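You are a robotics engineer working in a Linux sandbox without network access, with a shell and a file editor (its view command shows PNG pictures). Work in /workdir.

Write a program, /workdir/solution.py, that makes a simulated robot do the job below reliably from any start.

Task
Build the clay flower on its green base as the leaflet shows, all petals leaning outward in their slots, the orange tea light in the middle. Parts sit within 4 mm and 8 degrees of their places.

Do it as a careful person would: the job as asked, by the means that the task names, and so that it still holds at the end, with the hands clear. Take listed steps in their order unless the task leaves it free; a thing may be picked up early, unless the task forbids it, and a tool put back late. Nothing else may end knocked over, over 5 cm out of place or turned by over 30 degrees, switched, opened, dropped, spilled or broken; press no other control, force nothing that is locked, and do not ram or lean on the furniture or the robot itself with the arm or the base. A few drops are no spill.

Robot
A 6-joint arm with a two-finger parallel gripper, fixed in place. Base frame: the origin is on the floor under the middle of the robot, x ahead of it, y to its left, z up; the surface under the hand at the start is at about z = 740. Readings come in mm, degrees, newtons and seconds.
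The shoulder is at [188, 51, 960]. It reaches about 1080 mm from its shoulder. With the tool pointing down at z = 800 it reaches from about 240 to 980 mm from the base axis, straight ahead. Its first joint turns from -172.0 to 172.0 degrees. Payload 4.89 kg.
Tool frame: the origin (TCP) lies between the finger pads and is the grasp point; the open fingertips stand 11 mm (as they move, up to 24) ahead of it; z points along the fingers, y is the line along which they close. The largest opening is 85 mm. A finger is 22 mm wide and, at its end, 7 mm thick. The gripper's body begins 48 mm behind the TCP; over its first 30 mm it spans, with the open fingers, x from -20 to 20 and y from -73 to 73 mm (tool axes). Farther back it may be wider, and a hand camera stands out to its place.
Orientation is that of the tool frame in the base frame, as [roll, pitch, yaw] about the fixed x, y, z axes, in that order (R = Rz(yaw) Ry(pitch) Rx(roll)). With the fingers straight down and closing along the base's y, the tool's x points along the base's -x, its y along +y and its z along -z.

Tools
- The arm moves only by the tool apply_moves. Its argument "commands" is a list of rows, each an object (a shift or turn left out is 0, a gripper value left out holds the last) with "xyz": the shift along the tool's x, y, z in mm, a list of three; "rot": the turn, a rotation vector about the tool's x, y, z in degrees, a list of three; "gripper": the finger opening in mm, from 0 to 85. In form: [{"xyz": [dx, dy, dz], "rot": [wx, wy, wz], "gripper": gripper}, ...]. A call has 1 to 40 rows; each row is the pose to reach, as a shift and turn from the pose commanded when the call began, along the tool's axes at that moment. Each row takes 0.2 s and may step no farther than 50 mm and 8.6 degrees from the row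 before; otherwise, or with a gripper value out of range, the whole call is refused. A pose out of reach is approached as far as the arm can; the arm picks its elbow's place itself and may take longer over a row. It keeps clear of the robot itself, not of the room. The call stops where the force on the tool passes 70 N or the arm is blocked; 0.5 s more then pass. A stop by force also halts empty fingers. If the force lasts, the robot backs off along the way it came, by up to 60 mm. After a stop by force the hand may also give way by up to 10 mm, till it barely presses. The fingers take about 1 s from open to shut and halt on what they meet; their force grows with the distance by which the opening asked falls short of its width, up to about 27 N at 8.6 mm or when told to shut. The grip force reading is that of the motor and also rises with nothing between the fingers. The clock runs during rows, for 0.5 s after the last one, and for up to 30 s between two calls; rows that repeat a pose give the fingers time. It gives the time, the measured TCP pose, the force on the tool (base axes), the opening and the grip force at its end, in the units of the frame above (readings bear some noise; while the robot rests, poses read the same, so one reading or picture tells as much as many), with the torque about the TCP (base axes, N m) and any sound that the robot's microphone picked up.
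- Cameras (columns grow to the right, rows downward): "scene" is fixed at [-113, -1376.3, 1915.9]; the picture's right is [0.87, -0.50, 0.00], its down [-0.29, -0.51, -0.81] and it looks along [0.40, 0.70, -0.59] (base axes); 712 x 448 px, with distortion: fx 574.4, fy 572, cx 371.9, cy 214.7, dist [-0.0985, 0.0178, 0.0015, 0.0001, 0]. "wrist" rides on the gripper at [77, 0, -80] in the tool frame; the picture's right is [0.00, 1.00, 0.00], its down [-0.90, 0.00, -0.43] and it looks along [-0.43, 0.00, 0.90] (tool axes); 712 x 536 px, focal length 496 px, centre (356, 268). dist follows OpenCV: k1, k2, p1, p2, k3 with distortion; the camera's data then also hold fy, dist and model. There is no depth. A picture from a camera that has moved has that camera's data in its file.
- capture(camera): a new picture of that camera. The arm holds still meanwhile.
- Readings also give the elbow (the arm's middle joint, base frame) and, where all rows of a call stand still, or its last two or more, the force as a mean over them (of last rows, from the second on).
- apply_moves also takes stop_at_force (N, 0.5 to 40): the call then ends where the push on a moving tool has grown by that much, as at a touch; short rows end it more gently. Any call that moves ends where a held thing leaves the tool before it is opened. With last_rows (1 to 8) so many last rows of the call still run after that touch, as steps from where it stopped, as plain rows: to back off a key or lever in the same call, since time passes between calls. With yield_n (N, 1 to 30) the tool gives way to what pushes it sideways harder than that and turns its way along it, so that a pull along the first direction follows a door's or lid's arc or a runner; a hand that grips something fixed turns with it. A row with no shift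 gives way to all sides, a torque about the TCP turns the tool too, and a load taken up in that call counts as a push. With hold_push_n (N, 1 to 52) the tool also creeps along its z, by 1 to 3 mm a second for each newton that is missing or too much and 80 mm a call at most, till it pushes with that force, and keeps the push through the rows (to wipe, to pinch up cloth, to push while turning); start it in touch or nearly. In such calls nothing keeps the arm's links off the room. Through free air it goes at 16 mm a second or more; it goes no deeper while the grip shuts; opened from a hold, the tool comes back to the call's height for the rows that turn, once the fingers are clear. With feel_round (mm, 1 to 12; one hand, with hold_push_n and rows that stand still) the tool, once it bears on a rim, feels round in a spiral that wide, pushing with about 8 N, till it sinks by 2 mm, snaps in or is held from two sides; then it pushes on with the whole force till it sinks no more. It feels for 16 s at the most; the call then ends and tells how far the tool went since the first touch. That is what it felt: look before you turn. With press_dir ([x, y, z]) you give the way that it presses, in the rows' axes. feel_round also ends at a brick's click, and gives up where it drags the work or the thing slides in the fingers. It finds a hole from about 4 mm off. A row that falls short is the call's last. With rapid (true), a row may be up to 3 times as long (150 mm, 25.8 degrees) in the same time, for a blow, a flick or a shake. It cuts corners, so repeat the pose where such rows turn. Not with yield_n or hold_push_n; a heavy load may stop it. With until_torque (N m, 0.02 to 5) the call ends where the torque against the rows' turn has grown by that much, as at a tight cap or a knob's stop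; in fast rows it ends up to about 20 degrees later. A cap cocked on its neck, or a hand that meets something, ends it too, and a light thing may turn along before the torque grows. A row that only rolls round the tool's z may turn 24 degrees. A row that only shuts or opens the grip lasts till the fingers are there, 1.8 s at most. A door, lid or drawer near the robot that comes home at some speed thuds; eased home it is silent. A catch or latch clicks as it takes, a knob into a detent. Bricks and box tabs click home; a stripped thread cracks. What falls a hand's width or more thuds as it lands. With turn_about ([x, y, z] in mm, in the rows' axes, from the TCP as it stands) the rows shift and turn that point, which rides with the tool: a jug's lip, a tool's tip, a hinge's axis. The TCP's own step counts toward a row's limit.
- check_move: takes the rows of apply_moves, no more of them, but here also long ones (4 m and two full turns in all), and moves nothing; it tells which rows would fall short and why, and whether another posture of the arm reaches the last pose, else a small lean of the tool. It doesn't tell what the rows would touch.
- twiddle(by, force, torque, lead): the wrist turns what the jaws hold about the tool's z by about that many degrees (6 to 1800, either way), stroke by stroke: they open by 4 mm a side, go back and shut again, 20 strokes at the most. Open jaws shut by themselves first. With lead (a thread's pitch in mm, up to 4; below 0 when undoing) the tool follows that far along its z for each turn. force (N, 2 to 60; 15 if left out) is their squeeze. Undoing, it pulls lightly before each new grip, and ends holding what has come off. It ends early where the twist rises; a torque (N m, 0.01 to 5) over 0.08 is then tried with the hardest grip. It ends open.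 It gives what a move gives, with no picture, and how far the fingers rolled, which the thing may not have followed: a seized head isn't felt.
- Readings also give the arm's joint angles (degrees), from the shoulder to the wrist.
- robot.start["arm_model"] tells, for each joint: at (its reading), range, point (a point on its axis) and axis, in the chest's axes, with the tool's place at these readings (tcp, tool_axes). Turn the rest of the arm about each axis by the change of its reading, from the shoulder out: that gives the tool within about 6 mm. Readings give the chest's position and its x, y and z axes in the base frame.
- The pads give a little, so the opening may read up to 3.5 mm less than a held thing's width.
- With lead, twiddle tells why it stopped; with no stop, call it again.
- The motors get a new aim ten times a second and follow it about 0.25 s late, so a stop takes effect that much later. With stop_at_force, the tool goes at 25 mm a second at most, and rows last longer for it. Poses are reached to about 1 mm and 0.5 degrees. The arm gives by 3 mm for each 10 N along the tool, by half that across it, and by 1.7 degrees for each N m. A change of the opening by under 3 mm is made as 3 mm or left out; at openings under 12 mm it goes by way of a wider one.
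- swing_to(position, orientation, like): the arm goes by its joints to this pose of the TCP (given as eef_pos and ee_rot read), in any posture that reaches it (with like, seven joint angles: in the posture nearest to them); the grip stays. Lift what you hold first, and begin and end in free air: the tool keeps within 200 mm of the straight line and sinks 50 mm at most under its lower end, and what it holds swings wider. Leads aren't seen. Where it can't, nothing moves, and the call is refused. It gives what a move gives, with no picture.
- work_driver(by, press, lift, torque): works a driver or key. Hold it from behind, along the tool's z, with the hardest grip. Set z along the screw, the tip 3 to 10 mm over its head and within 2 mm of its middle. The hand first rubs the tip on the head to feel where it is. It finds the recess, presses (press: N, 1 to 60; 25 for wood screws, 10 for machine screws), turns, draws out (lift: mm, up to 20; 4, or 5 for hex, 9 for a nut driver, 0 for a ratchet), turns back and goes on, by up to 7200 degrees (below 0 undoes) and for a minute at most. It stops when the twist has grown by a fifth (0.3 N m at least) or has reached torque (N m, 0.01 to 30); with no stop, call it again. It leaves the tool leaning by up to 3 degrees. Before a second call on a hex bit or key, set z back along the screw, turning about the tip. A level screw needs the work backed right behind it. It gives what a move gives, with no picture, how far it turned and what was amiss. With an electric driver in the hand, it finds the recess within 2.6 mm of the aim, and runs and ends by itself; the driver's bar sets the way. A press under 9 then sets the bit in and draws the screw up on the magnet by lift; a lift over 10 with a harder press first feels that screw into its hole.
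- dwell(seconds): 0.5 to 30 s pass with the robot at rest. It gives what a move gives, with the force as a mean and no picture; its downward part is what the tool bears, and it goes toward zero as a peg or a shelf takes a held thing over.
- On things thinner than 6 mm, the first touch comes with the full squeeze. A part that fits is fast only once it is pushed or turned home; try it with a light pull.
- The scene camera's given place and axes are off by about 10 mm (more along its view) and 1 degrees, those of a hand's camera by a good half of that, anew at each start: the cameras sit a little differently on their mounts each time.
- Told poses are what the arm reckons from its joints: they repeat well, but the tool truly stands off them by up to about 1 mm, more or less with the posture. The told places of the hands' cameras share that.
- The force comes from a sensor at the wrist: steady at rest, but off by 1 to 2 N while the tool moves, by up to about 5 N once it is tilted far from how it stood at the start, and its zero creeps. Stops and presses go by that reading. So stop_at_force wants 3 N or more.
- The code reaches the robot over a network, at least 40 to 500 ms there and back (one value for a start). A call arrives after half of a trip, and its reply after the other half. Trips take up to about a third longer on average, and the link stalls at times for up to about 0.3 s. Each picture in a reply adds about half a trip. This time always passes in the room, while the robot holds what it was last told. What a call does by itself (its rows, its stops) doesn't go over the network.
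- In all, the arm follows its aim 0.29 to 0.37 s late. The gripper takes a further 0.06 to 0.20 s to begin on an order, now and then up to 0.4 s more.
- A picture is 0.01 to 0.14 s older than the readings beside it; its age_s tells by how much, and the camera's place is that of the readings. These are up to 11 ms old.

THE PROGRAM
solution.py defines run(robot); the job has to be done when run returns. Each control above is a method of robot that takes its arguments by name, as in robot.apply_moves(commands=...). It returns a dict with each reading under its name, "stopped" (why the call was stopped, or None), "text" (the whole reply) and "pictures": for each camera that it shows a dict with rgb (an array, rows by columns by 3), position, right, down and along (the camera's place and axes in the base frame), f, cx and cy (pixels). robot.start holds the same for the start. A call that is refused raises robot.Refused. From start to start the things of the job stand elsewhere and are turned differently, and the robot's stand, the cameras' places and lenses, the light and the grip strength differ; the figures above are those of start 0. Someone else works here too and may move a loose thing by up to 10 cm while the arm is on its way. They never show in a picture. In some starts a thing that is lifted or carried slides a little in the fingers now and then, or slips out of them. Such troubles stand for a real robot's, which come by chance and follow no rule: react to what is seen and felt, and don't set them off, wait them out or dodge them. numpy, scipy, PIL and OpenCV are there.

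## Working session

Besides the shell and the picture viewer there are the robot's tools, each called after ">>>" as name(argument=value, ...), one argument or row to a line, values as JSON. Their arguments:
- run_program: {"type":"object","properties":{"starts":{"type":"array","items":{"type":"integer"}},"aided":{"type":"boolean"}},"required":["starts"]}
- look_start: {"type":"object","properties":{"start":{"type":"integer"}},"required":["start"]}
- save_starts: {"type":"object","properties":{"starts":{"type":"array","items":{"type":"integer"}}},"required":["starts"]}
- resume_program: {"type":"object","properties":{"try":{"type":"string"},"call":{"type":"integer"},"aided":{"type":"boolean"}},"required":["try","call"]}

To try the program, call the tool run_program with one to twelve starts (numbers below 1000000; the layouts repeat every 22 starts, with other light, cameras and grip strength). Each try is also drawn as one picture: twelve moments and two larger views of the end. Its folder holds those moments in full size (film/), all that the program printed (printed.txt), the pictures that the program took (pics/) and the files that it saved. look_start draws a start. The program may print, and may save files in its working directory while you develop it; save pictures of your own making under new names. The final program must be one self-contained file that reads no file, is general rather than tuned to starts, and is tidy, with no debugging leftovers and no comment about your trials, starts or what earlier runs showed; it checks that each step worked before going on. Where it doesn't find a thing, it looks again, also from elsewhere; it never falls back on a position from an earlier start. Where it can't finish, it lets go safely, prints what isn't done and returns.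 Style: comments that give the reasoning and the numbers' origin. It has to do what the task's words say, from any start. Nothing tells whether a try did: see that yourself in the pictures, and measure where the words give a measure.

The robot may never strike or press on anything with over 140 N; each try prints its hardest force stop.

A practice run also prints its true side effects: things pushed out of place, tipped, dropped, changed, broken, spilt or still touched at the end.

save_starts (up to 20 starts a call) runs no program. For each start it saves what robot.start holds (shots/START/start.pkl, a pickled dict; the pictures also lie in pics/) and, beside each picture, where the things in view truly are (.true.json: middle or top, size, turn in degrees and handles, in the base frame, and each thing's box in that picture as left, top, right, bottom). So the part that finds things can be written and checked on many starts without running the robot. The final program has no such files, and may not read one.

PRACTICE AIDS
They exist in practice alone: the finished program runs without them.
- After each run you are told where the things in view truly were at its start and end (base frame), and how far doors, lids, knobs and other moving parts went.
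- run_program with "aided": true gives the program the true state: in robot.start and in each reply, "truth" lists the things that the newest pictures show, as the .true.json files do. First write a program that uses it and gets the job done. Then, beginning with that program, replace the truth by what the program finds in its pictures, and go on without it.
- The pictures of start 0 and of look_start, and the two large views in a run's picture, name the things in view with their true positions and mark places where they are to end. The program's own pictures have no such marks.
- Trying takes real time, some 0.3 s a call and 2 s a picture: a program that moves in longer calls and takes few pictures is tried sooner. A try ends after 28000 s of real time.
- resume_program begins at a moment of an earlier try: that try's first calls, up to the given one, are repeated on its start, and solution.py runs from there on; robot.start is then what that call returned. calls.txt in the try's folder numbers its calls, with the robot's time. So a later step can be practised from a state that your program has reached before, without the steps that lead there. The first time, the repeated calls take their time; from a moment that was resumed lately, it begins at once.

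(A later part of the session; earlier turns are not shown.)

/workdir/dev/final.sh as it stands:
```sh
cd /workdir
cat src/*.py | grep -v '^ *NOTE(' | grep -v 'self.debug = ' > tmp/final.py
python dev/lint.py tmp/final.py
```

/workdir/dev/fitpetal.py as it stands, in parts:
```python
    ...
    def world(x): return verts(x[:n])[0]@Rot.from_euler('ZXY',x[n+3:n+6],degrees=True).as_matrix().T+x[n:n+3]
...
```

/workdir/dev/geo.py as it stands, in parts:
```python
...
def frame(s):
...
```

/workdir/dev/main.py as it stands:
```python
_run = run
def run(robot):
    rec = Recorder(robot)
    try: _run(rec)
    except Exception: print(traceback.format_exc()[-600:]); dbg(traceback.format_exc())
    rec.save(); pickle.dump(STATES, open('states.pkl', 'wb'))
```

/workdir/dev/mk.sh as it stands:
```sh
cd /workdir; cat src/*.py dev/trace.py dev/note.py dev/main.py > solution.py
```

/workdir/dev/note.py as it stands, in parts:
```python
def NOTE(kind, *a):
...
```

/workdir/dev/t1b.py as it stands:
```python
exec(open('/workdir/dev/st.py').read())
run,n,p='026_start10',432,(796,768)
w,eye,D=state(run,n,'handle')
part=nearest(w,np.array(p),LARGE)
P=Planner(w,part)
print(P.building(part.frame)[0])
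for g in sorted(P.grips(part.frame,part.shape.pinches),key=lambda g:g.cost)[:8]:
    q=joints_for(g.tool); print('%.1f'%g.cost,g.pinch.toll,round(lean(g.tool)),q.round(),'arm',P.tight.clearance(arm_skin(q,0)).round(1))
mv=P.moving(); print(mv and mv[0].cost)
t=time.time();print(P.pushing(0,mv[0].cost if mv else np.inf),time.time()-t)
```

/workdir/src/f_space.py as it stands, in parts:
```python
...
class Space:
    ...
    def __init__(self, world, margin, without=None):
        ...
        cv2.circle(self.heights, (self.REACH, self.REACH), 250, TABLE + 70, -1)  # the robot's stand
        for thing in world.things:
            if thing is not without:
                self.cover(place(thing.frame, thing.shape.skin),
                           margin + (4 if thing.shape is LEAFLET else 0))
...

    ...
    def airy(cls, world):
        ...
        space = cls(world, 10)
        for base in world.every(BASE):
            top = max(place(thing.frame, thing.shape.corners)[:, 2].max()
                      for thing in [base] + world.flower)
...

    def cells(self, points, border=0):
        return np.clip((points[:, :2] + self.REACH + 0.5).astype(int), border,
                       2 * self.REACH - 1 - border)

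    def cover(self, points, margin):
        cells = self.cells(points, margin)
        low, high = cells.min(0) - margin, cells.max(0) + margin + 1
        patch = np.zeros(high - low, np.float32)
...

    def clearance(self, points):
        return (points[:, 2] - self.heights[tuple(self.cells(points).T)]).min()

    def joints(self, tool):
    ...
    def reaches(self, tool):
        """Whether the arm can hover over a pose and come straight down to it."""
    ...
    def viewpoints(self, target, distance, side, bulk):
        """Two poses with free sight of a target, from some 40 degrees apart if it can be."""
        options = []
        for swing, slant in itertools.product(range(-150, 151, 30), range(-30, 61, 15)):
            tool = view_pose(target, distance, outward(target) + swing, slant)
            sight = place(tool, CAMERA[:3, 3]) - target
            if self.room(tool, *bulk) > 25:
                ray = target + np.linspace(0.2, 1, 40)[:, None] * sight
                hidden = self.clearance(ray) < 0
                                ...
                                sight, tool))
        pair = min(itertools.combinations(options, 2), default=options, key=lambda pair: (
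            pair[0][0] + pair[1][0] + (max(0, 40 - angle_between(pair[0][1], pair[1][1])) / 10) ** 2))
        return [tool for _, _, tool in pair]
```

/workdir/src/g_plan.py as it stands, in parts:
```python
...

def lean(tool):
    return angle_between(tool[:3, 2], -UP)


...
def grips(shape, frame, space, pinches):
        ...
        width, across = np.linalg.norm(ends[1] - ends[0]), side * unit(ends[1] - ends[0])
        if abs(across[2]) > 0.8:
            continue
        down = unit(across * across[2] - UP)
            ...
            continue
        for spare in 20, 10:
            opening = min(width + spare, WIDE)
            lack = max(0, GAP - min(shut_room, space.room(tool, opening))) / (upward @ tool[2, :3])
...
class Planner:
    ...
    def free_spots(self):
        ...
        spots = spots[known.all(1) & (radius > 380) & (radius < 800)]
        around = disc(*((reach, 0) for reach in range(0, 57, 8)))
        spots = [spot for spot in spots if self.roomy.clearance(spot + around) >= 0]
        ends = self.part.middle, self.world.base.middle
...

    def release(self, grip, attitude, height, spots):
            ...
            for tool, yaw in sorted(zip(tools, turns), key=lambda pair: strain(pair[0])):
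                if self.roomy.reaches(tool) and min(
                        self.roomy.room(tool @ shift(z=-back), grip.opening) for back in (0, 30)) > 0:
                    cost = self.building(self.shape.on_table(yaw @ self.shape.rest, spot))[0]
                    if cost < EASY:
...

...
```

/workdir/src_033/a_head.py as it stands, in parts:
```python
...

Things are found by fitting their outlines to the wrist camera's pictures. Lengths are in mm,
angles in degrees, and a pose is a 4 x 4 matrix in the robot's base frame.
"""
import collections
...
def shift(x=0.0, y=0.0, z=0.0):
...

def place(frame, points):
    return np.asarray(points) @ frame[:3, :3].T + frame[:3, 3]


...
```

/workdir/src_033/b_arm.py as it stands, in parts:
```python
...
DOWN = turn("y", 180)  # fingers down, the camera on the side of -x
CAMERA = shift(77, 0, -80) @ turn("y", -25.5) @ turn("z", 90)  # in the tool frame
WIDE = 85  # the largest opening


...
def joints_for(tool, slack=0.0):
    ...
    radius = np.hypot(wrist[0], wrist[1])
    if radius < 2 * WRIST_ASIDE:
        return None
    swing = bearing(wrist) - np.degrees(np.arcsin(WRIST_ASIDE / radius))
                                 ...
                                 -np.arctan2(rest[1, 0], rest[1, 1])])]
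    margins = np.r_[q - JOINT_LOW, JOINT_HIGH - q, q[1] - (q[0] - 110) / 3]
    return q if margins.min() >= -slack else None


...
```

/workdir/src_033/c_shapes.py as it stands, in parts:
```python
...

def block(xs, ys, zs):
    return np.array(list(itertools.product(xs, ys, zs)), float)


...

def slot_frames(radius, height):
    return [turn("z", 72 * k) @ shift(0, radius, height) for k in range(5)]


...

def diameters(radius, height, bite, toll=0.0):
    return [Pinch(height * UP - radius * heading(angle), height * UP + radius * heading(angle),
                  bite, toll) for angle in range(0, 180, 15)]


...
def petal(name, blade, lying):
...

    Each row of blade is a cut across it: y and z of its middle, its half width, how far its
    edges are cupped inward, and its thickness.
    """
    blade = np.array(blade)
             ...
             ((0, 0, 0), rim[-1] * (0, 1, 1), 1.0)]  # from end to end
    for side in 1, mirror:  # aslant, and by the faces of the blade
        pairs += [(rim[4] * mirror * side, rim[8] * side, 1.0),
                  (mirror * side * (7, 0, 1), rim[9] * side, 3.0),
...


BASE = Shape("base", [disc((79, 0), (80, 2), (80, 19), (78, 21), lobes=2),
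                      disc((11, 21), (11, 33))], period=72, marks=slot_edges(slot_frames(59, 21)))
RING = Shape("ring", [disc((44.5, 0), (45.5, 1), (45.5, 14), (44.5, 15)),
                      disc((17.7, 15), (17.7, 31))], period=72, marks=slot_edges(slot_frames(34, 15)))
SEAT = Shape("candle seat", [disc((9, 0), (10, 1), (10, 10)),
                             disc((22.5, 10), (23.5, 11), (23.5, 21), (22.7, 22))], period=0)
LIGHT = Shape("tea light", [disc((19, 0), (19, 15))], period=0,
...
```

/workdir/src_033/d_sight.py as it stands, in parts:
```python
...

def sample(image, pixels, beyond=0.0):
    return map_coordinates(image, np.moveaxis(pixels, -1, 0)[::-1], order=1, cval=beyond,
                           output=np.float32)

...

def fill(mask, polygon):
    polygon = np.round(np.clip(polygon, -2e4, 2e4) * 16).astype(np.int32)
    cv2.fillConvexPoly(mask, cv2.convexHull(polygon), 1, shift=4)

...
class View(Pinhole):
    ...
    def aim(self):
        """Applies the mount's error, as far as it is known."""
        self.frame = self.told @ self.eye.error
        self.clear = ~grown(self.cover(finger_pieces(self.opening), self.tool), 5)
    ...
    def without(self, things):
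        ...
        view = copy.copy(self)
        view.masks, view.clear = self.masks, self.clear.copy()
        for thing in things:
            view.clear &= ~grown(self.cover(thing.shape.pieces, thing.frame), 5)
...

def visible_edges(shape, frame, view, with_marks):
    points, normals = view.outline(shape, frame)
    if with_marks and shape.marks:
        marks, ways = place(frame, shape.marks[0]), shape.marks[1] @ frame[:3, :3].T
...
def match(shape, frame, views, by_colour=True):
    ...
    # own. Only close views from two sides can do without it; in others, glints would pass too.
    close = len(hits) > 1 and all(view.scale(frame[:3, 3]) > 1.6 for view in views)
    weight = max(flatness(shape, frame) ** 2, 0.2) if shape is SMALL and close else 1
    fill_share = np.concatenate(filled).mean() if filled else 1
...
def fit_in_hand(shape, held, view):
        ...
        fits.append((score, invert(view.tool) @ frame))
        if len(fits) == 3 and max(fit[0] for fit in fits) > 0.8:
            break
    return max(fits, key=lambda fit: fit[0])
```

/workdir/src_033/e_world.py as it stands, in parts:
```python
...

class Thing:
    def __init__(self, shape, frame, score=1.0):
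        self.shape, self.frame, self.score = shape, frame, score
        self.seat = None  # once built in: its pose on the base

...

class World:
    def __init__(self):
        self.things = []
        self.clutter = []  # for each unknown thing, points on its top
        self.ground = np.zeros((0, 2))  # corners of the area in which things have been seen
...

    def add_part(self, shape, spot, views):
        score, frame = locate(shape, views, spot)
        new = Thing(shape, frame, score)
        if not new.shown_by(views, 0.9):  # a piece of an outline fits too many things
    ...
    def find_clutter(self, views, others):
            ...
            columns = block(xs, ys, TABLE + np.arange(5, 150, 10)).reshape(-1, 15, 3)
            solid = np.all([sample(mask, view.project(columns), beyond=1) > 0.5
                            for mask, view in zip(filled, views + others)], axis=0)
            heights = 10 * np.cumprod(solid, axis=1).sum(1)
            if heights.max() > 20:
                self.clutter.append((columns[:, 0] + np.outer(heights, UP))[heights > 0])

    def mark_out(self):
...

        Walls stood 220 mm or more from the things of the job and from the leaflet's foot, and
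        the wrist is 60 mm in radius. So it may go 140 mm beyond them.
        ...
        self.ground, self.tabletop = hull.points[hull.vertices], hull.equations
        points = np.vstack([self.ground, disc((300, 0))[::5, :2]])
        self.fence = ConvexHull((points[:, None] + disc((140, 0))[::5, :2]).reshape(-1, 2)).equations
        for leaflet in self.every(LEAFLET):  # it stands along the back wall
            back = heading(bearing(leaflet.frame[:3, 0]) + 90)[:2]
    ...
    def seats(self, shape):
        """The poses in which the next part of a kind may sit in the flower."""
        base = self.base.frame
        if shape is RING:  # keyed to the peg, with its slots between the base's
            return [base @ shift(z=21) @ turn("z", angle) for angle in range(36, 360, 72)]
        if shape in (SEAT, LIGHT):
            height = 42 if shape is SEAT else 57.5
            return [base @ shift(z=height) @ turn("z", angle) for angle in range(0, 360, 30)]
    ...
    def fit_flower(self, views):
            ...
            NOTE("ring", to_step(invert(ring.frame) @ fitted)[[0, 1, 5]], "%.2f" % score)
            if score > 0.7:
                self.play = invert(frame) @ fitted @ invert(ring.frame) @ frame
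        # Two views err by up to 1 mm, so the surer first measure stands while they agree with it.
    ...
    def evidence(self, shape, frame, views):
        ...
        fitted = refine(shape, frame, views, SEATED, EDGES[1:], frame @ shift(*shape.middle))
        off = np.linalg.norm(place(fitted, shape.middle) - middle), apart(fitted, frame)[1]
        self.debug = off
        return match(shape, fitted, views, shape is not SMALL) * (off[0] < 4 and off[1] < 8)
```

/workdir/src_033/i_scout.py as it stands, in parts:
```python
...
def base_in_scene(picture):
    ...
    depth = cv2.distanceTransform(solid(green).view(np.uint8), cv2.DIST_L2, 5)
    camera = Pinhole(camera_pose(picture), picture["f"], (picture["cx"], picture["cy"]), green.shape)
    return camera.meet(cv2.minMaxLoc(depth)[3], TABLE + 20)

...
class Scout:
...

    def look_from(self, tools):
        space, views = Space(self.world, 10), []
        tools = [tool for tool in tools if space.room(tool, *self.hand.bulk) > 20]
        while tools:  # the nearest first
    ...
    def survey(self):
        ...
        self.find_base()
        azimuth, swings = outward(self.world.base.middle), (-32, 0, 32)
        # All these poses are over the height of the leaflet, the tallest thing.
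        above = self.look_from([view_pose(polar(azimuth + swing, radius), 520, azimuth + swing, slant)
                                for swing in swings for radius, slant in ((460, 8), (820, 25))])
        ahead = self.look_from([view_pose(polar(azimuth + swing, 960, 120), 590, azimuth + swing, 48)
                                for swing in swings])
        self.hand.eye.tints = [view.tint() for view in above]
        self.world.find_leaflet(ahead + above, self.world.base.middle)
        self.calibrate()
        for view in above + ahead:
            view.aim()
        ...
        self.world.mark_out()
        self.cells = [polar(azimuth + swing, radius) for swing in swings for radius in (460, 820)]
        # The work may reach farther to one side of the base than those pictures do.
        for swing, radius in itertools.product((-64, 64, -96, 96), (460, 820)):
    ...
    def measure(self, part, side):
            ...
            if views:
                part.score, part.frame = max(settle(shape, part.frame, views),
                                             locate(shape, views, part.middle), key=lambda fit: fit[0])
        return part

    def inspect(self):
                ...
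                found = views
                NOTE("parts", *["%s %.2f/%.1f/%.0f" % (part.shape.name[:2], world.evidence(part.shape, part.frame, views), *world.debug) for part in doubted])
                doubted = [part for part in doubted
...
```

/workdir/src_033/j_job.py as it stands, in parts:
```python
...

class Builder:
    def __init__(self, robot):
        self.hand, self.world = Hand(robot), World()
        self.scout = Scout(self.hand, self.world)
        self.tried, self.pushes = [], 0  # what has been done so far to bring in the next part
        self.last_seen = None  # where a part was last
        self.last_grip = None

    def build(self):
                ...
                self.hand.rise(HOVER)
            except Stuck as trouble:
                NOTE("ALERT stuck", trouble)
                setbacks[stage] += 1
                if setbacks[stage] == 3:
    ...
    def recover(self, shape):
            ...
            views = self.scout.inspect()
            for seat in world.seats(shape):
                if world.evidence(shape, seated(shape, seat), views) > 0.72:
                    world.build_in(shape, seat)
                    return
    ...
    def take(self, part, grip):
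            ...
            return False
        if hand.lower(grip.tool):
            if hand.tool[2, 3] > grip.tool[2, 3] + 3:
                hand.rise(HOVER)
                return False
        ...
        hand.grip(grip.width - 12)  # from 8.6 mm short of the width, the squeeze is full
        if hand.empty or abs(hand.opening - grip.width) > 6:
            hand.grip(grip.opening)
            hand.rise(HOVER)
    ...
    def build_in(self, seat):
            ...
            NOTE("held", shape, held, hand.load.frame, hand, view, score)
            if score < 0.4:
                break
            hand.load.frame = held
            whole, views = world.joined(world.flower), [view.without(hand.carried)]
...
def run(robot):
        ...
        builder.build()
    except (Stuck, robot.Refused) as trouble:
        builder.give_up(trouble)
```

```bash
cd /workdir; cp -r src src_034; python - <<'E'
def edit(p,*pairs):
    p='src/'+p; s=open(p).read()
    for a,b in pairs:
        assert s.count(a)==1,(p,a,s.count(a))
        s=s.replace(a,b)
    open(p,'w').write(s.rstrip('\n')+'\n')

edit('a_head.py',('''Things are found by fitting their outlines to the wrist camera's pictures. Lengths are in mm,
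angles in degrees, and a pose is a 4 x 4 matrix in the robot's base frame.
''','''The robot surveys the table and finds things by fitting their outlines to the wrist camera's
pictures. For each part it then plans a grip that keeps clear of all else; a part that lies
awkwardly is first moved or pushed to a better place. Over the seat it aims by a last picture,
lowers the part by feel, and checks the whole flower in new pictures before it goes on.

Lengths are in mm, angles in degrees, and a pose is a 4 x 4 matrix in the robot's base frame.
'''),
('''def place(frame, points):
''','''def place(frame, points):
    """Points given in a frame, as seen from outside it."""
'''))

edit('b_arm.py',
('''CAMERA = shift(77, 0, -80) @ turn("y", -25.5) @ turn("z", 90)  # in the tool frame
WIDE = 85  # the largest opening
''','''# The wrist camera in the tool frame and the largest opening, from the robot's description.
CAMERA = shift(77, 0, -80) @ turn("y", -25.5) @ turn("z", 90)
WIDE = 85
'''),
('''    if radius < 2 * WRIST_ASIDE:
''','''    if radius < 2 * WRIST_ASIDE:  # too close by the robot's own column
'''),
('''    margins = np.r_[q - JOINT_LOW, JOINT_HIGH - q, q[1] - (q[0] - 110) / 3]
''','''    off_mast = q[1] - (q[0] - 110) / 3  # swung far to the left, the upper arm can't lean back
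    margins = np.r_[q - JOINT_LOW, JOINT_HIGH - q, off_mast]
'''))

edit('c_shapes.py',
('''                      disc((17.7, 15), (17.7, 31))], period=72, marks=slot_edges(slot_frames(34, 15)))
''','''                      disc((17.7, 15), (17.7, 31))],
             period=72, marks=slot_edges(slot_frames(34, 15)))
'''),
('''                      disc((11, 21), (11, 33))], period=72, marks=slot_edges(slot_frames(59, 21)))
''','''                      disc((11, 21), (11, 33))],
             period=72, marks=slot_edges(slot_frames(59, 21)))
'''),
('''def block(xs, ys, zs):
''','''def block(xs, ys, zs):
    """The corners of a box, or the points of a grid."""
'''),
('''def slot_frames(radius, height):
''','''def slot_frames(radius, height):
    """Five poses round a middle, each with its y outward."""
'''),
('''def diameters(radius, height, bite, toll=0.0):
''','''def diameters(radius, height, bite, toll=0.0):
    """Pinches across a round part."""
'''),
('''    Each row of blade is a cut across it: y and z of its middle, its half width, how far its
    edges are cupped inward, and its thickness.
''','''    Each row of blade is a cut across it: y and z of its middle, its half width, how far its
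    edges are cupped inward, and its thickness. lying is the angle by which it tips to lie down.
'''),
('''    for side in 1, mirror:  # aslant, and by the faces of the blade
''','''    for side in 1, mirror:  # aslant, from the tab to the rim (apt to slip), and by the faces
'''))

edit('d_sight.py',
('''def sample(image, pixels, beyond=0.0):
''','''def sample(image, pixels, beyond=0.0):
    """The values of an image at (column, row) places, also between its pixels."""
'''),
('''def fill(mask, polygon):
''','''def fill(mask, polygon):
    """Draws the convex hull of some points into a mask, to a sixteenth of a pixel."""
'''),
('''        view.masks, view.clear = self.masks, self.clear.copy()
''','''        view.clear = self.clear.copy()
'''),
('''        """Applies the mount's error, as far as it is known."""
''','''        """Applies the mount's error, as far as it is known, and blanks out the fingers."""
'''),
('''def visible_edges(shape, frame, view, with_marks):
''','''def visible_edges(shape, frame, view, with_marks):
    """Points on the edges of a thing that a view shows, and their normals in the picture."""
'''),
('''    close = len(hits) > 1 and all(view.scale(frame[:3, 3]) > 1.6 for view in views)
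''','''    close = len(hits) > 1 and all(view.scale(frame[:3, 3]) > 1.6 for view in views)  # 310 mm
'''),
('''        if len(fits) == 3 and max(fit[0] for fit in fits) > 0.8:
            break
''','''        if len(fits) == 3 and max(fit[0] for fit in fits) > 0.8:
            break  # it sits as it was gripped
'''))

edit('e_world.py',
('''class Thing:
''','''class Thing:
    """A shape at a pose, with how well the pictures bear that out."""

'''),
('''class World:
''','''class World:
    """The things on the table, and how much of the flower stands."""

'''),
('''    def add_part(self, shape, spot, views):
''','''    def add_part(self, shape, spot, views):
        """Enters the part that fits near a spot, unless a better fit is known there."""
'''),
('''            solid = np.all([sample(mask, view.project(columns), beyond=1) > 0.5
                            for mask, view in zip(filled, views + others)], axis=0)
            heights = 10 * np.cumprod(solid, axis=1).sum(1)
            if heights.max() > 20:
''','''            inside = np.all([sample(mask, view.project(columns), beyond=1) > 0.5
                             for mask, view in zip(filled, views + others)], axis=0)
            heights = 10 * np.cumprod(inside, axis=1).sum(1)
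            if heights.max() > 20:  # anything lower is a stain or a shadow
'''),
("Walls stood 220 mm","Walls stand 220 mm"),
('''        points = np.vstack([self.ground, disc((300, 0))[::5, :2]])
        self.fence = ConvexHull((points[:, None] + disc((140, 0))[::5, :2]).reshape(-1, 2)).equations
''','''        points = np.vstack([self.ground, disc((300, 0))[::5, :2]])  # with the robot's own place
        widened = points[:, None] + disc((140, 0))[::5, :2]
        self.fence = ConvexHull(widened.reshape(-1, 2)).equations
'''),
('''        """The poses in which the next part of a kind may sit in the flower."""
''','''        """The poses in which the next part of a kind may sit in the flower.

        The ring rests on the base's top, the seat on the ring's hub and the tea light in the
        seat's dish. Small petals go through the ring, and large ones 14 mm deep into the base.
        """
'''),
('''            if score > 0.7:
''','''            if score > 0.7:  # half hidden by petals, it matches less well and tells little
'''),
('''        self.debug = off
''',''),
('''        off = np.linalg.norm(place(fitted, shape.middle) - middle), apart(fitted, frame)[1]
        return match(shape, fitted, views, shape is not SMALL) * (off[0] < 4 and off[1] < 8)
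''','''        if np.linalg.norm(place(fitted, shape.middle) - middle) > 4 or apart(fitted, frame)[1] > 8:
            return 0.0
        return match(shape, fitted, views, shape is not SMALL)
'''))

edit('f_space.py',
('''    def cells(self, points, border=0):
''','''    def cells(self, points, border=0):
        """The rows and columns of the map under some points."""
'''),
('''    def cover(self, points, margin):
''','''    def cover(self, points, margin):
        """Raises the map to some points, and to margin mm round them."""
'''),
('''    def clearance(self, points):
''','''    def clearance(self, points):
        """How high the lowest of some points is over the map."""
'''),
('''        for thing in world.things:
            if thing is not without:
''','''        # The leaflet's place is known to 2 mm only, and that of clutter is rougher still.
        for thing in world.things:
            if thing is not without:
'''),
('''        for base in world.every(BASE):
            top''','''        for base in world.every(BASE):  # ways pass 40 mm over the map, so 20 mm over its top
            top'''),
('''        """Two poses with free sight of a target, from some 40 degrees apart if it can be."""
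        options = []
''','''        """Two poses with free sight of a target, from some 40 degrees apart if it can be."""
        def pair_cost(pair):
            (one, one_sight, _), (other, other_sight, _) = pair
            return one + other + (max(0, 40 - angle_between(one_sight, other_sight)) / 10) ** 2

        options = []
'''),
('''        pair = min(itertools.combinations(options, 2), default=options, key=lambda pair: (
            pair[0][0] + pair[1][0] + (max(0, 40 - angle_between(pair[0][1], pair[1][1])) / 10) ** 2))
        return [tool for _, _, tool in pair]
''','''        best = min(itertools.combinations(options, 2), key=pair_cost, default=options)
        return [tool for _, _, tool in best]
'''))

edit('g_plan.py',
('''def lean(tool):
''','''def lean(tool):
    """The angle of the fingers from straight down."""
'''),
('''        if abs(across[2]) > 0.8:
''','''        if abs(across[2]) > 0.8:  # one finger would have to go under the part
'''),
('''        for spare in 20, 10:
''','''        for spare in 20, 10:  # mm of opening beyond the part's width
'''),
('''        around = disc(*((reach, 0) for reach in range(0, 57, 8)))
''','''        around = disc(*((reach, 0) for reach in range(0, 57, 8)))  # a part and the open fingers
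'''),
('''                if self.roomy.reaches(tool) and min(
                        self.roomy.room(tool @ shift(z=-back), grip.opening) for back in (0, 30)) > 0:
''','''                room = min(self.roomy.room(tool @ shift(z=-back), grip.opening) for back in (0, 30))
                if room > 0 and self.roomy.reaches(tool):
'''))

edit('i_scout.py',
('''    camera = Pinhole(camera_pose(picture), picture["f"], (picture["cx"], picture["cy"]), green.shape)
''','''    centre = picture["cx"], picture["cy"]
    camera = Pinhole(camera_pose(picture), picture["f"], centre, green.shape)
'''),
('''    def look_from(self, tools):
''','''    def look_from(self, tools):
        """Takes a picture from each of these poses that the hand can get to."""
'''),
('''        above = self.look_from([view_pose(polar(azimuth + swing, radius), 520, azimuth + swing, slant)
                                for swing in swings for radius, slant in ((460, 8), (820, 25))])
        ahead = self.look_from([view_pose(polar(azimuth + swing, 960, 120), 590, azimuth + swing, 48)
                                for swing in swings])
''','''        above = self.look_from([view_pose(polar(way, radius), 520, way, slant)
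                                for way in ways for radius, slant in ((460, 8), (820, 25))])
        ahead = self.look_from([view_pose(polar(way, 960, 120), 590, way, 48) for way in ways])
'''),
('''        azimuth, swings = outward(self.world.base.middle), (-32, 0, 32)
''','''        azimuth = outward(self.world.base.middle)
        ways = azimuth - 32, azimuth, azimuth + 32  # so that neighbouring pictures overlap
'''),
('''        self.cells = [polar(azimuth + swing, radius) for swing in swings for radius in (460, 820)]
''','''        self.cells = [polar(way, radius) for way in ways for radius in (460, 820)]
'''),
('''        self.world.find_leaflet(ahead + above, self.world.base.middle)
        self.calibrate()
''','''        self.world.find_leaflet(ahead + above, self.world.base.middle)  # roughly, to keep off it
        self.calibrate()
'''),
('''                part.score, part.frame = max(settle(shape, part.frame, views),
                                             locate(shape, views, part.middle), key=lambda fit: fit[0])
''','''                fits = settle(shape, part.frame, views), locate(shape, views, part.middle)
                part.score, part.frame = max(fits, key=lambda fit: fit[0])
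'''),
('''NOTE("parts", *["%s %.2f/%.1f/%.0f" % (part.shape.name[:2], world.evidence(part.shape, part.frame, views), *world.debug) for part in doubted])''',
 '''NOTE("parts", *["%s %.2f/0/0" % (part.shape.name[:2], world.evidence(part.shape, part.frame, views)) for part in doubted])'''))

edit('j_job.py',
('''class Builder:
''','''class Builder:
    """Does the job, one part after the other."""

'''),
('''        self.last_grip = None
''','''        self.last_grip = None  # how the part in the hand was taken
'''),
('''            except Stuck as trouble:
                NOTE("ALERT stuck", trouble)
''','''            except Stuck:  # measured anew from another side, things may look better
                NOTE("ALERT stuck", sys.exc_info()[1])
'''),
('''            for seat in world.seats(shape):
                if world.evidence(shape, seated(shape, seat), views) > 0.72:
''','''            for seat in world.seats(shape):  # as it wasn't felt to go in, it has to match well
                if world.evidence(shape, seated(shape, seat), views) > IN_PLACE + 0.12:
'''),
('''        if hand.lower(grip.tool):
            if hand.tool[2, 3] > grip.tool[2, 3] + 3:
''','''        if hand.lower(grip.tool):
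            if hand.tool[2, 3] > grip.tool[2, 3] + 3:  # a finger has landed on something
'''),
('''        if hand.empty or abs(hand.opening - grip.width) > 6:
''','''        if hand.empty or abs(hand.opening - grip.width) > 6:  # the pads give by up to 3.5 mm
'''),
('''            if score < 0.4:
                break
''','''            if score < 0.4:
                break  # there is no telling how it sits in the fingers
'''),
('''    except (Stuck, robot.Refused) as trouble:
''','''    except Exception as trouble:  # whatever has gone wrong, no part may stay in the hand
'''))
E
sed -i 's/ | grep -v .self.debug = .//' dev/final.sh; head -5 dev/trace.py; sh dev/final.sh; grep -n "sys" dev/trace.py dev/note.py dev/main.py | head
```

```text
# ======== development only: records every reply, so that a run can be replayed offline
import pickle, time, traceback
np.set_printoptions(suppress=True, linewidth=170, precision=2)
no doc __init__ 15
no doc __init__ 7
no doc __init__ 6
no doc __init__ 11
1975 lines
```

```bash
cd /workdir; sed -i 's/^import pickle, time, traceback/import pickle, sys, time, traceback/' dev/trace.py; python dev/t1b.py 2>&1 | head -4; cp tmp/final.py solution.py; python -c "import solution"; md5sum solution.py
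```

```text
inf
5.0 1.0 52 [ 36.  93.  11. 153.  73. 155.] arm 23.9
5.3 1.0 53 [ 36.  93.  12. 155.  73. 155.] arm 19.8
6.8 1.0 53 [ 35.  93.  13. 157.  72. 156.] arm 13.7
55b41e8dc3d10a395f8ad35cf4065aa7  solution.py
```

>>> run_program(
  starts=[110,111,112,113,114,116],
)

```text
start 110: the program ran to its end; ended at 1152 s after 580 calls; force stops 0; side effects: none; picture: runs/034_start110/film.png
truly, at the start (base frame, mm): clay flower base middle [678.0, -95.0, 756.0], turned 122.0 degrees; clay petal ring middle [322.0, 12.0, 755.0], turned 112.0 degrees; clay candle seat middle [506.0, -411.0, 751.0], turned 147.0 degrees; orange tea light middle [486.0, -71.0, 747.0], turned -178.0 degrees; large clay petal middle [521.0, 373.0, 743.0], turned -50.0 degrees; large clay petal middle [627.0, 70.0, 754.0], turned -14.0 degrees; large clay petal middle [804.0, 331.0, 743.0], turned 99.0 degrees; large clay petal middle [477.0, 88.0, 743.0], turned 141.0 degrees; large clay petal middle [768.0, 67.0, 743.0], turned -175.0 degrees; small clay petal middle [860.0, -334.0, 744.0], turned -116.0 degrees; small clay petal middle [778.0, -299.0, 744.0], turned -151.0 degrees; small clay petal middle [560.0, -259.0, 744.0], turned -68.0 degrees; small clay petal middle [658.0, -600.0, 744.0], turned -163.0 degrees; small clay petal middle [402.0, -276.0, 744.0], turned 64.0 degrees; large petal drying board middle [663.0, 193.0, 750.0], turned -90.0 degrees
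truly, at the end (base frame, mm): clay flower base middle [678.0, -95.0, 756.0], turned 122.0 degrees; clay petal ring middle [680.0, -94.0, 776.0], turned 122.0 degrees; clay candle seat middle [679.0, -94.0, 793.0], turned -169.0 degrees; orange tea light middle [679.0, -94.0, 805.0], turned 174.0 degrees; large clay petal middle [698.0, -172.0, 772.0], turned -166.0 degrees; large clay petal middle [759.0, -100.0, 772.0], turned -94.0 degrees; large clay petal middle [710.0, -20.0, 772.0], turned -22.0 degrees; large clay petal middle [611.0, -136.0, 772.0], turned 122.0 degrees; large clay petal middle [618.0, -42.0, 772.0], turned 50.0 degrees; small clay petal middle [635.0, -90.0, 791.0], turned 86.0 degrees; small clay petal middle [714.0, -123.0, 791.0], turned -130.0 degrees; small clay petal middle [663.0, -136.0, 791.0], turned 158.0 degrees; small clay petal middle [718.0, -70.0, 791.0], turned -58.0 degrees; small clay petal middle [669.0, -50.0, 791.0], turned 14.0 degrees; flower leaflet middle [917.0, -59.0, 873.0], turned -90.0 degrees; small petal drying board middle [664.0, -347.0, 750.0], turned -90.0 degrees

start 111: the program ran to its end; ended at 1153 s after 514 calls; force stops 0; side effects: none; picture: runs/034_start111/film.png
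truly, at the start (base frame, mm): clay flower base middle [422.0, 567.0, 756.0], turned 129.0 degrees; clay petal ring middle [62.0, 632.0, 755.0], turned 178.0 degrees; clay candle seat middle [504.0, 403.0, 751.0], turned -72.0 degrees; orange tea light middle [526.0, 258.0, 747.0], turned -55.0 degrees; large clay petal middle [208.0, 559.0, 743.0], turned 8.0 degrees; large clay petal middle [254.0, 984.0, 743.0], turned -59.0 degrees; large clay petal middle [341.0, 366.0, 743.0], turned 144.0 degrees; large clay petal middle [405.0, 876.0, 743.0], turned -140.0 degrees; large clay petal middle [109.0, 800.0, 743.0], turned -162.0 degrees; small clay petal middle [854.0, 493.0, 744.0], turned -1.0 degrees; small clay petal middle [663.0, 189.0, 744.0], turned -48.0 degrees; small clay petal middle [764.0, 442.0, 753.0], turned 170.0 degrees; small clay petal middle [519.0, 706.0, 744.0], turned -43.0 degrees; small clay petal middle [605.0, 569.0, 744.0], turned 136.0 degrees; small petal drying board middle [679.0, 400.0, 750.0], turned -45.0 degrees; large petal drying board middle [297.0, 782.0, 750.0], turned -45.0 degrees
truly, at the end (base frame, mm): clay flower base middle [422.0, 567.0, 756.0], turned 129.0 degrees; clay petal ring middle [423.0, 568.0, 776.0], turned 129.0 degrees; clay candle seat middle [422.0, 568.0, 793.0], turned -61.0 degrees; orange tea light middle [422.0, 568.0, 805.0], turned -14.0 degrees; large clay petal middle [443.0, 646.0, 772.0], turned -15.0 degrees; large clay petal middle [453.0, 494.0, 772.0], turned -159.0 degrees; large clay petal middle [355.0, 612.0, 772.0], turned 57.0 degrees; large clay petal middle [360.0, 517.0, 772.0], turned 129.0 degrees; large clay petal middle [503.0, 573.0, 772.0], turned -87.0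 degrees; small clay petal middle [411.0, 525.0, 791.0], turned 165.0 degrees; small clay petal middle [458.0, 597.0, 791.0], turned -51.0 degrees; small clay petal middle [461.0, 544.0, 791.0], turned -123.0 degrees; small clay petal middle [407.0, 611.0, 791.0], turned 21.0 degrees; small clay petal middle [378.0, 567.0, 791.0], turned 93.0 degrees; large petal drying board middle [297.0, 782.0, 750.0], turned -45.0 degrees; flower leaflet middle [675.0, 746.0, 873.0], turned -50.0 degrees

start 112: the program ran to its end; ended at 980 s after 489 calls; force stops 0; side effects: none; picture: runs/034_start112/film.png
truly, at the start (base frame, mm): clay flower base middle [495.0, 551.0, 756.0], turned 133.0 degrees; clay petal ring middle [453.0, 381.0, 755.0], turned 43.0 degrees; clay candle seat middle [956.0, 393.0, 751.0], turned 102.0 degrees; orange tea light middle [532.0, 311.0, 747.0], turned -120.0 degrees; large clay petal middle [383.0, 886.0, 754.0], turned 118.0 degrees; large clay petal middle [226.0, 435.0, 743.0], turned 180.0 degrees; large clay petal middle [216.0, 647.0, 743.0], turned -17.0 degrees; large clay petal middle [435.0, 831.0, 753.0], turned 92.0 degrees; large clay petal middle [322.0, 623.0, 743.0], turned 85.0 degrees; small clay petal middle [771.0, 215.0, 744.0], turned -55.0 degrees; small clay petal middle [516.0, 219.0, 744.0], turned 44.0 degrees; small clay petal middle [677.0, 567.0, 744.0], turned 43.0 degrees; small clay petal middle [552.0, 710.0, 744.0], turned 49.0 degrees; small clay petal middle [878.0, 546.0, 744.0], turned -89.0 degrees
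truly, at the end (base frame, mm): clay flower base middle [496.0, 551.0, 756.0], turned 133.0 degrees; clay petal ring middle [496.0, 552.0, 776.0], turned 61.0 degrees; clay candle seat middle [496.0, 552.0, 793.0], turned 123.0 degrees; orange tea light middle [496.0, 552.0, 805.0], turned -104.0 degrees; large clay petal middle [532.0, 480.0, 772.0], turned -155.0 degrees; large clay petal middle [438.0, 497.0, 772.0], turned 133.0 degrees; large clay petal middle [512.0, 631.0, 772.0], turned -11.0 degrees; large clay petal middle [426.0, 590.0, 772.0], turned 61.0 degrees; large clay petal middle [576.0, 563.0, 772.0], turned -83.0 degrees; small clay petal middle [452.0, 547.0, 791.0], turned 97.0 degrees; small clay petal middle [478.0, 593.0, 791.0], turned 25.0 degrees; small clay petal middle [536.0, 531.0, 791.0], turned -119.0 degrees; small clay petal middle [529.0, 583.0, 791.0], turned -47.0 degrees; small clay petal middle [488.0, 508.0, 791.0], turned 169.0 degrees; small petal drying board middle [750.0, 400.0, 750.0], turned -45.0 degrees; flower leaflet middle [688.0, 815.0, 873.0], turned -44.0 degrees

start 113: the program ran to its end; ended at 888 s after 414 calls; force stops 0; side effects: none; picture: runs/034_start113/film.png
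truly, at the start (base frame, mm): clay flower base middle [482.0, 581.0, 756.0], turned -130.0 degrees; clay petal ring middle [204.0, 579.0, 755.0], turned -178.0 degrees; clay candle seat middle [749.0, 484.0, 751.0], turned -40.0 degrees; orange tea light middle [465.0, 328.0, 747.0], turned 54.0 degrees; large clay petal middle [390.0, 444.0, 743.0], turned 135.0 degrees; large clay petal middle [100.0, 859.0, 743.0], turned 82.0 degrees; large clay petal middle [359.0, 695.0, 753.0], turned -84.0 degrees; large clay petal middle [265.0, 872.0, 755.0], turned -124.0 degrees; large clay petal middle [111.0, 698.0, 743.0], turned 88.0 degrees; small clay petal middle [470.0, 372.0, 744.0], turned 109.0 degrees; small clay petal middle [871.0, 425.0, 744.0], turned -118.0 degrees; small clay petal middle [640.0, 220.0, 744.0], turned -79.0 degrees; small clay petal middle [327.0, 472.0, 744.0], turned -102.0 degrees; small clay petal middle [554.0, 274.0, 744.0], turned 137.0 degrees; small petal drying board middle [680.0, 400.0, 750.0], turned -45.0 degrees
truly, at the end (base frame, mm): clay flower base middle [482.0, 581.0, 756.0], turned -130.0 degrees; clay petal ring middle [481.0, 581.0, 776.0], turned 158.0 degrees; clay candle seat middle [481.0, 581.0, 793.0], turned -14.0 degrees; orange tea light middle [481.0, 581.0, 805.0], turned 38.0 degrees; large clay petal middle [549.0, 625.0, 772.0], turned -58.0 degrees; large clay petal middle [543.0, 531.0, 772.0], turned -130.0 degrees; large clay petal middle [461.0, 660.0, 772.0], turned 14.0 degrees; large clay petal middle [451.0, 507.0, 772.0], turned 158.0 degrees; large clay petal middle [401.0, 587.0, 772.0], turned 86.0 degrees; small clay petal middle [526.0, 578.0, 791.0], turned -94.0 degrees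; small clay petal middle [443.0, 558.0, 791.0], turned 122.0 degrees; small clay petal middle [498.0, 623.0, 791.0], turned -22.0 degrees; small clay petal middle [492.0, 538.0, 791.0], turned -166.0 degrees; small clay petal middle [447.0, 610.0, 791.0], turned 50.0 degrees; flower leaflet middle [710.0, 729.0, 873.0], turned -43.0 degrees; small petal drying board middle [680.0, 400.0, 750.0], turned -45.0 degrees

start 114: the program ran to its end; ended at 987 s after 421 calls; force stops 0; side effects: none; picture: runs/034_start114/film.png
truly, at the start (base frame, mm): clay flower base middle [358.0, 613.0, 756.0], turned -45.0 degrees; clay petal ring middle [155.0, 537.0, 755.0], turned 154.0 degrees; clay candle seat middle [450.0, 261.0, 751.0], turned 64.0 degrees; orange tea light middle [324.0, 477.0, 747.0], turned -36.0 degrees; large clay petal middle [24.0, 633.0, 743.0], turned -124.0 degrees; large clay petal middle [190.0, 714.0, 743.0], turned 48.0 degrees; large clay petal middle [552.0, 671.0, 743.0], turned -132.0 degrees; large clay petal middle [3.0, 764.0, 743.0], turned 79.0 degrees; large clay petal middle [224.0, 820.0, 753.0], turned -21.0 degrees; small clay petal middle [537.0, 297.0, 744.0], turned 164.0 degrees; small clay petal middle [469.0, 429.0, 744.0], turned -145.0 degrees; small clay petal middle [803.0, 359.0, 744.0], turned -167.0 degrees; small clay petal middle [628.0, 588.0, 753.0], turned 143.0 degrees; small clay petal middle [433.0, 761.0, 744.0], turned 102.0 degrees; small petal drying board middle [609.0, 471.0, 750.0], turned -45.0 degrees; letter block middle [838.0, 81.0, 756.0], turned -54.0 degrees
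truly, at the end (base frame, mm): clay flower base middle [358.0, 613.0, 756.0], turned -45.0 degrees; clay petal ring middle [357.0, 612.0, 776.0], turned 169.0 degrees; clay candle seat middle [357.0, 612.0, 793.0], turned 94.0 degrees; orange tea light middle [357.0, 611.0, 805.0], turned -41.0 degrees; large clay petal middle [321.0, 683.0, 772.0], turned 27.0 degrees; large clay petal middle [414.0, 669.0, 772.0], turned -45.0 degrees; large clay petal middle [429.0, 575.0, 772.0], turned -117.0 degrees; large clay petal middle [278.0, 600.0, 772.0], turned 99.0 degrees; large clay petal middle [345.0, 532.0, 772.0], turned 171.0 degrees; small clay petal middle [402.0, 618.0, 791.0], turned -83.0 degrees; small clay petal middle [318.0, 634.0, 791.0], turned 61.0 degrees; small clay petal middle [324.0, 582.0, 791.0], turned 133.0 degrees; small clay petal middle [377.0, 572.0, 791.0], turned -155.0 degrees; small clay petal middle [365.0, 656.0, 791.0], turned -11.0 degrees; small petal drying board middle [609.0, 471.0, 750.0], turned -45.0 degrees; flower leaflet middle [606.0, 838.0, 873.0], turned -43.0 degrees

start 116: the program ran to its end; ended at 1625 s after 771 calls; force stops 0; side effects: none; picture: runs/034_start116/film.png
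truly, at the start (base frame, mm): clay flower base middle [414.0, 507.0, 756.0], turned -139.0 degrees; clay petal ring middle [224.0, 433.0, 755.0], turned -179.0 degrees; clay candle seat middle [531.0, 346.0, 751.0], turned 20.0 degrees; orange tea light middle [379.0, 342.0, 747.0], turned -105.0 degrees; large clay petal middle [175.0, 731.0, 743.0], turned 142.0 degrees; large clay petal middle [242.0, 979.0, 743.0], turned -123.0 degrees; large clay petal middle [37.0, 801.0, 743.0], turned -8.0 degrees; large clay petal middle [519.0, 656.0, 743.0], turned 171.0 degrees; large clay petal middle [169.0, 554.0, 743.0], turned -136.0 degrees; small clay petal middle [491.0, 260.0, 744.0], turned -128.0 degrees; small clay petal middle [519.0, 560.0, 744.0], turned 102.0 degrees; small clay petal middle [651.0, 601.0, 744.0], turned -49.0 degrees; small clay petal middle [753.0, 485.0, 744.0], turned 174.0 degrees; small clay petal middle [778.0, 193.0, 744.0], turned -164.0 degrees; letter block middle [909.0, 11.0, 756.0], turned -54.0 degrees; small petal drying board middle [679.0, 400.0, 750.0], turned -45.0 degrees
truly, at the end (base frame, mm): clay flower base middle [414.0, 507.0, 756.0], turned -139.0 degrees; clay petal ring middle [413.0, 508.0, 776.0], turned 149.0 degrees; clay candle seat middle [413.0, 507.0, 793.0], turned 60.0 degrees; orange tea light middle [412.0, 508.0, 805.0], turned -114.0 degrees; large clay petal middle [406.0, 588.0, 772.0], turned 5.0 degrees; large clay petal middle [371.0, 439.0, 772.0], turned 149.0 degrees; large clay petal middle [465.0, 447.0, 772.0], turned -139.0 degrees; large clay petal middle [334.0, 526.0, 772.0], turned 77.0 degrees; large clay petal middle [487.0, 539.0, 772.0], turned -67.0 degrees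; small clay petal middle [383.0, 542.0, 791.0], turned 41.0 degrees; small clay petal middle [457.0, 498.0, 791.0], turned -103.0 degrees; small clay petal middle [417.0, 463.0, 791.0], turned -175.0 degrees; small clay petal middle [436.0, 546.0, 791.0], turned -31.0 degrees; small clay petal middle [371.0, 490.0, 791.0], turned 113.0 degrees; small petal drying board middle [679.0, 400.0, 750.0], turned -45.0 degrees; large petal drying board middle [297.0, 782.0, 750.0], turned -45.0 degrees
```

```bash
cd /workdir; ls runs/034_start116; wc -c runs/034*/printed.txt; head -5 runs/034_start116/calls.txt | cut -c1-300; for r in runs/034*; do echo $r $(grep -c "left the tool" $r/calls.txt) $(grep -c thud $r/calls.txt); done
```

```text
calls.txt
film
film.png
pics
printed.txt
solution.py
0 runs/034_start110/printed.txt
0 runs/034_start111/printed.txt
0 runs/034_start112/printed.txt
0 runs/034_start113/printed.txt
0 runs/034_start114/printed.txt
0 runs/034_start116/printed.txt
0 total
1 3.3 s apply_moves
2 3.5 s capture
3 5.5 s apply_moves
4 6.7 s apply_moves
5 7.0 s capture
runs/034_start110 0 0
runs/034_start111 0 0
runs/034_start112 0 0
runs/034_start113 0 0
runs/034_start114 0 0
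runs/034_start116 0 0
```

View /workdir/runs/034_start116/film.png

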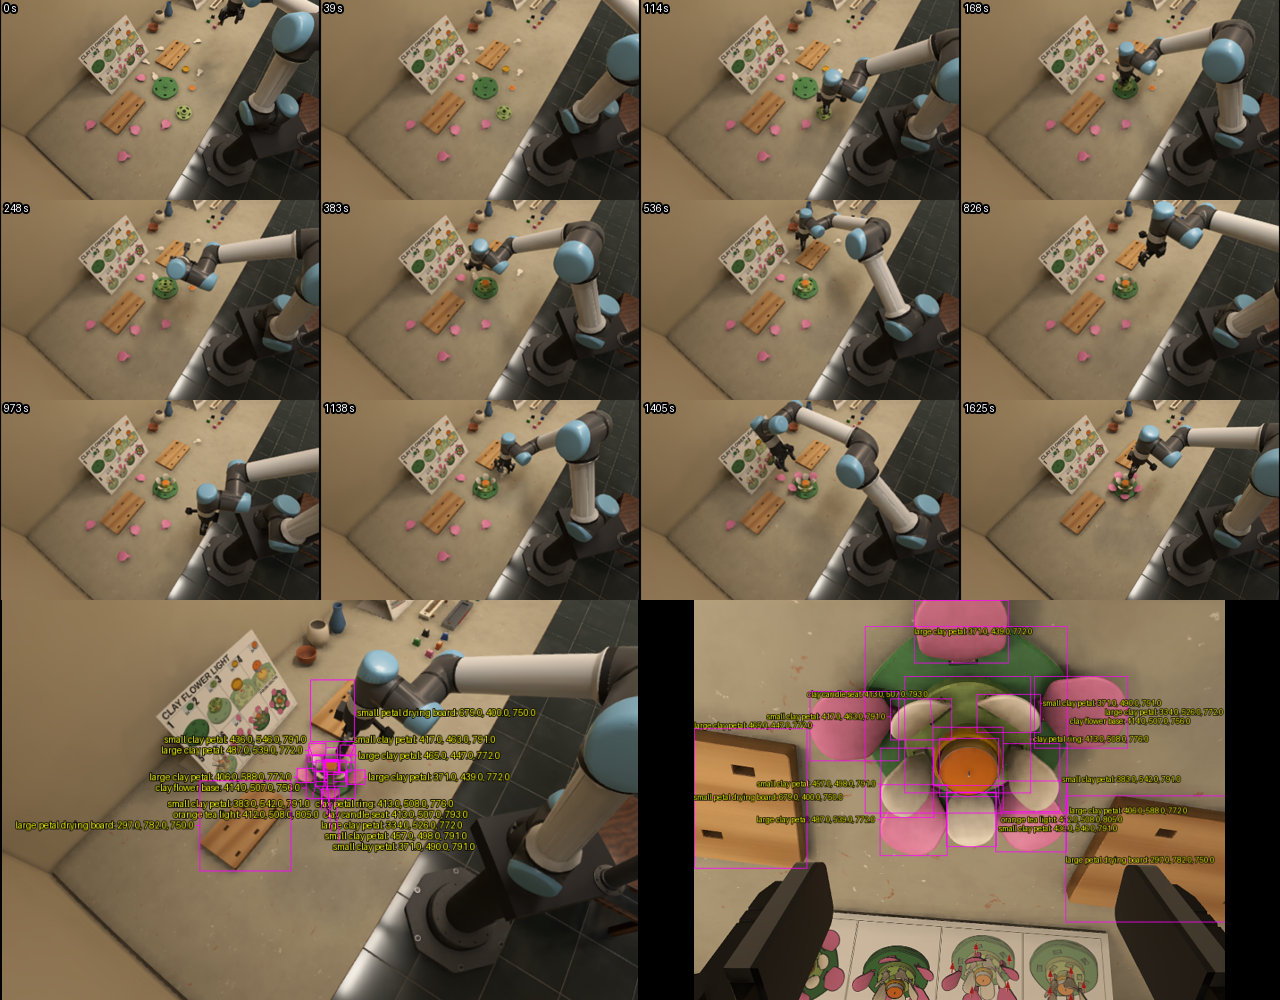

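```bash
cd /workdir; sh dev/mk.sh
```

```text
(no output)
```

>>> run_program(
  starts=[116],
  aided=true,
)

```text
start 116: the program ran to its end; ended at 1570 s after 747 calls; force stops 0; side effects: none; picture: runs/035_start116/film.png
truly, at the start (base frame, mm): clay flower base middle [414.0, 507.0, 756.0], turned -139.0 degrees; clay petal ring middle [224.0, 433.0, 755.0], turned -179.0 degrees; clay candle seat middle [531.0, 346.0, 751.0], turned 20.0 degrees; orange tea light middle [379.0, 342.0, 747.0], turned -105.0 degrees; large clay petal middle [175.0, 731.0, 743.0], turned 142.0 degrees; large clay petal middle [242.0, 979.0, 743.0], turned -123.0 degrees; large clay petal middle [37.0, 801.0, 743.0], turned -8.0 degrees; large clay petal middle [519.0, 656.0, 743.0], turned 171.0 degrees; large clay petal middle [169.0, 554.0, 743.0], turned -136.0 degrees; small clay petal middle [491.0, 260.0, 744.0], turned -128.0 degrees; small clay petal middle [519.0, 560.0, 744.0], turned 102.0 degrees; small clay petal middle [651.0, 601.0, 744.0], turned -49.0 degrees; small clay petal middle [753.0, 485.0, 744.0], turned 174.0 degrees; small clay petal middle [778.0, 193.0, 744.0], turned -164.0 degrees; letter block middle [909.0, 11.0, 756.0], turned -54.0 degrees; small petal drying board middle [679.0, 400.0, 750.0], turned -45.0 degrees
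truly, at the end (base frame, mm): clay flower base middle [414.0, 507.0, 756.0], turned -139.0 degrees; clay petal ring middle [413.0, 508.0, 776.0], turned 149.0 degrees; clay candle seat middle [413.0, 507.0, 793.0], turned 56.0 degrees; orange tea light middle [414.0, 508.0, 805.0], turned -101.0 degrees; large clay petal middle [406.0, 588.0, 772.0], turned 5.0 degrees; large clay petal middle [371.0, 439.0, 772.0], turned 149.0 degrees; large clay petal middle [465.0, 447.0, 772.0], turned -139.0 degrees; large clay petal middle [334.0, 526.0, 772.0], turned 77.0 degrees; large clay petal middle [487.0, 539.0, 772.0], turned -67.0 degrees; small clay petal middle [436.0, 546.0, 791.0], turned -31.0 degrees; small clay petal middle [372.0, 490.0, 791.0], turned 113.0 degrees; small clay petal middle [384.0, 542.0, 791.0], turned 41.0 degrees; small clay petal middle [457.0, 497.0, 791.0], turned -103.0 degrees; small clay petal middle [417.0, 463.0, 791.0], turned -175.0 degrees; small petal drying board middle [679.0, 400.0, 750.0], turned -45.0 degrees; large petal drying board middle [297.0, 782.0, 750.0], turned -45.0 degrees
```

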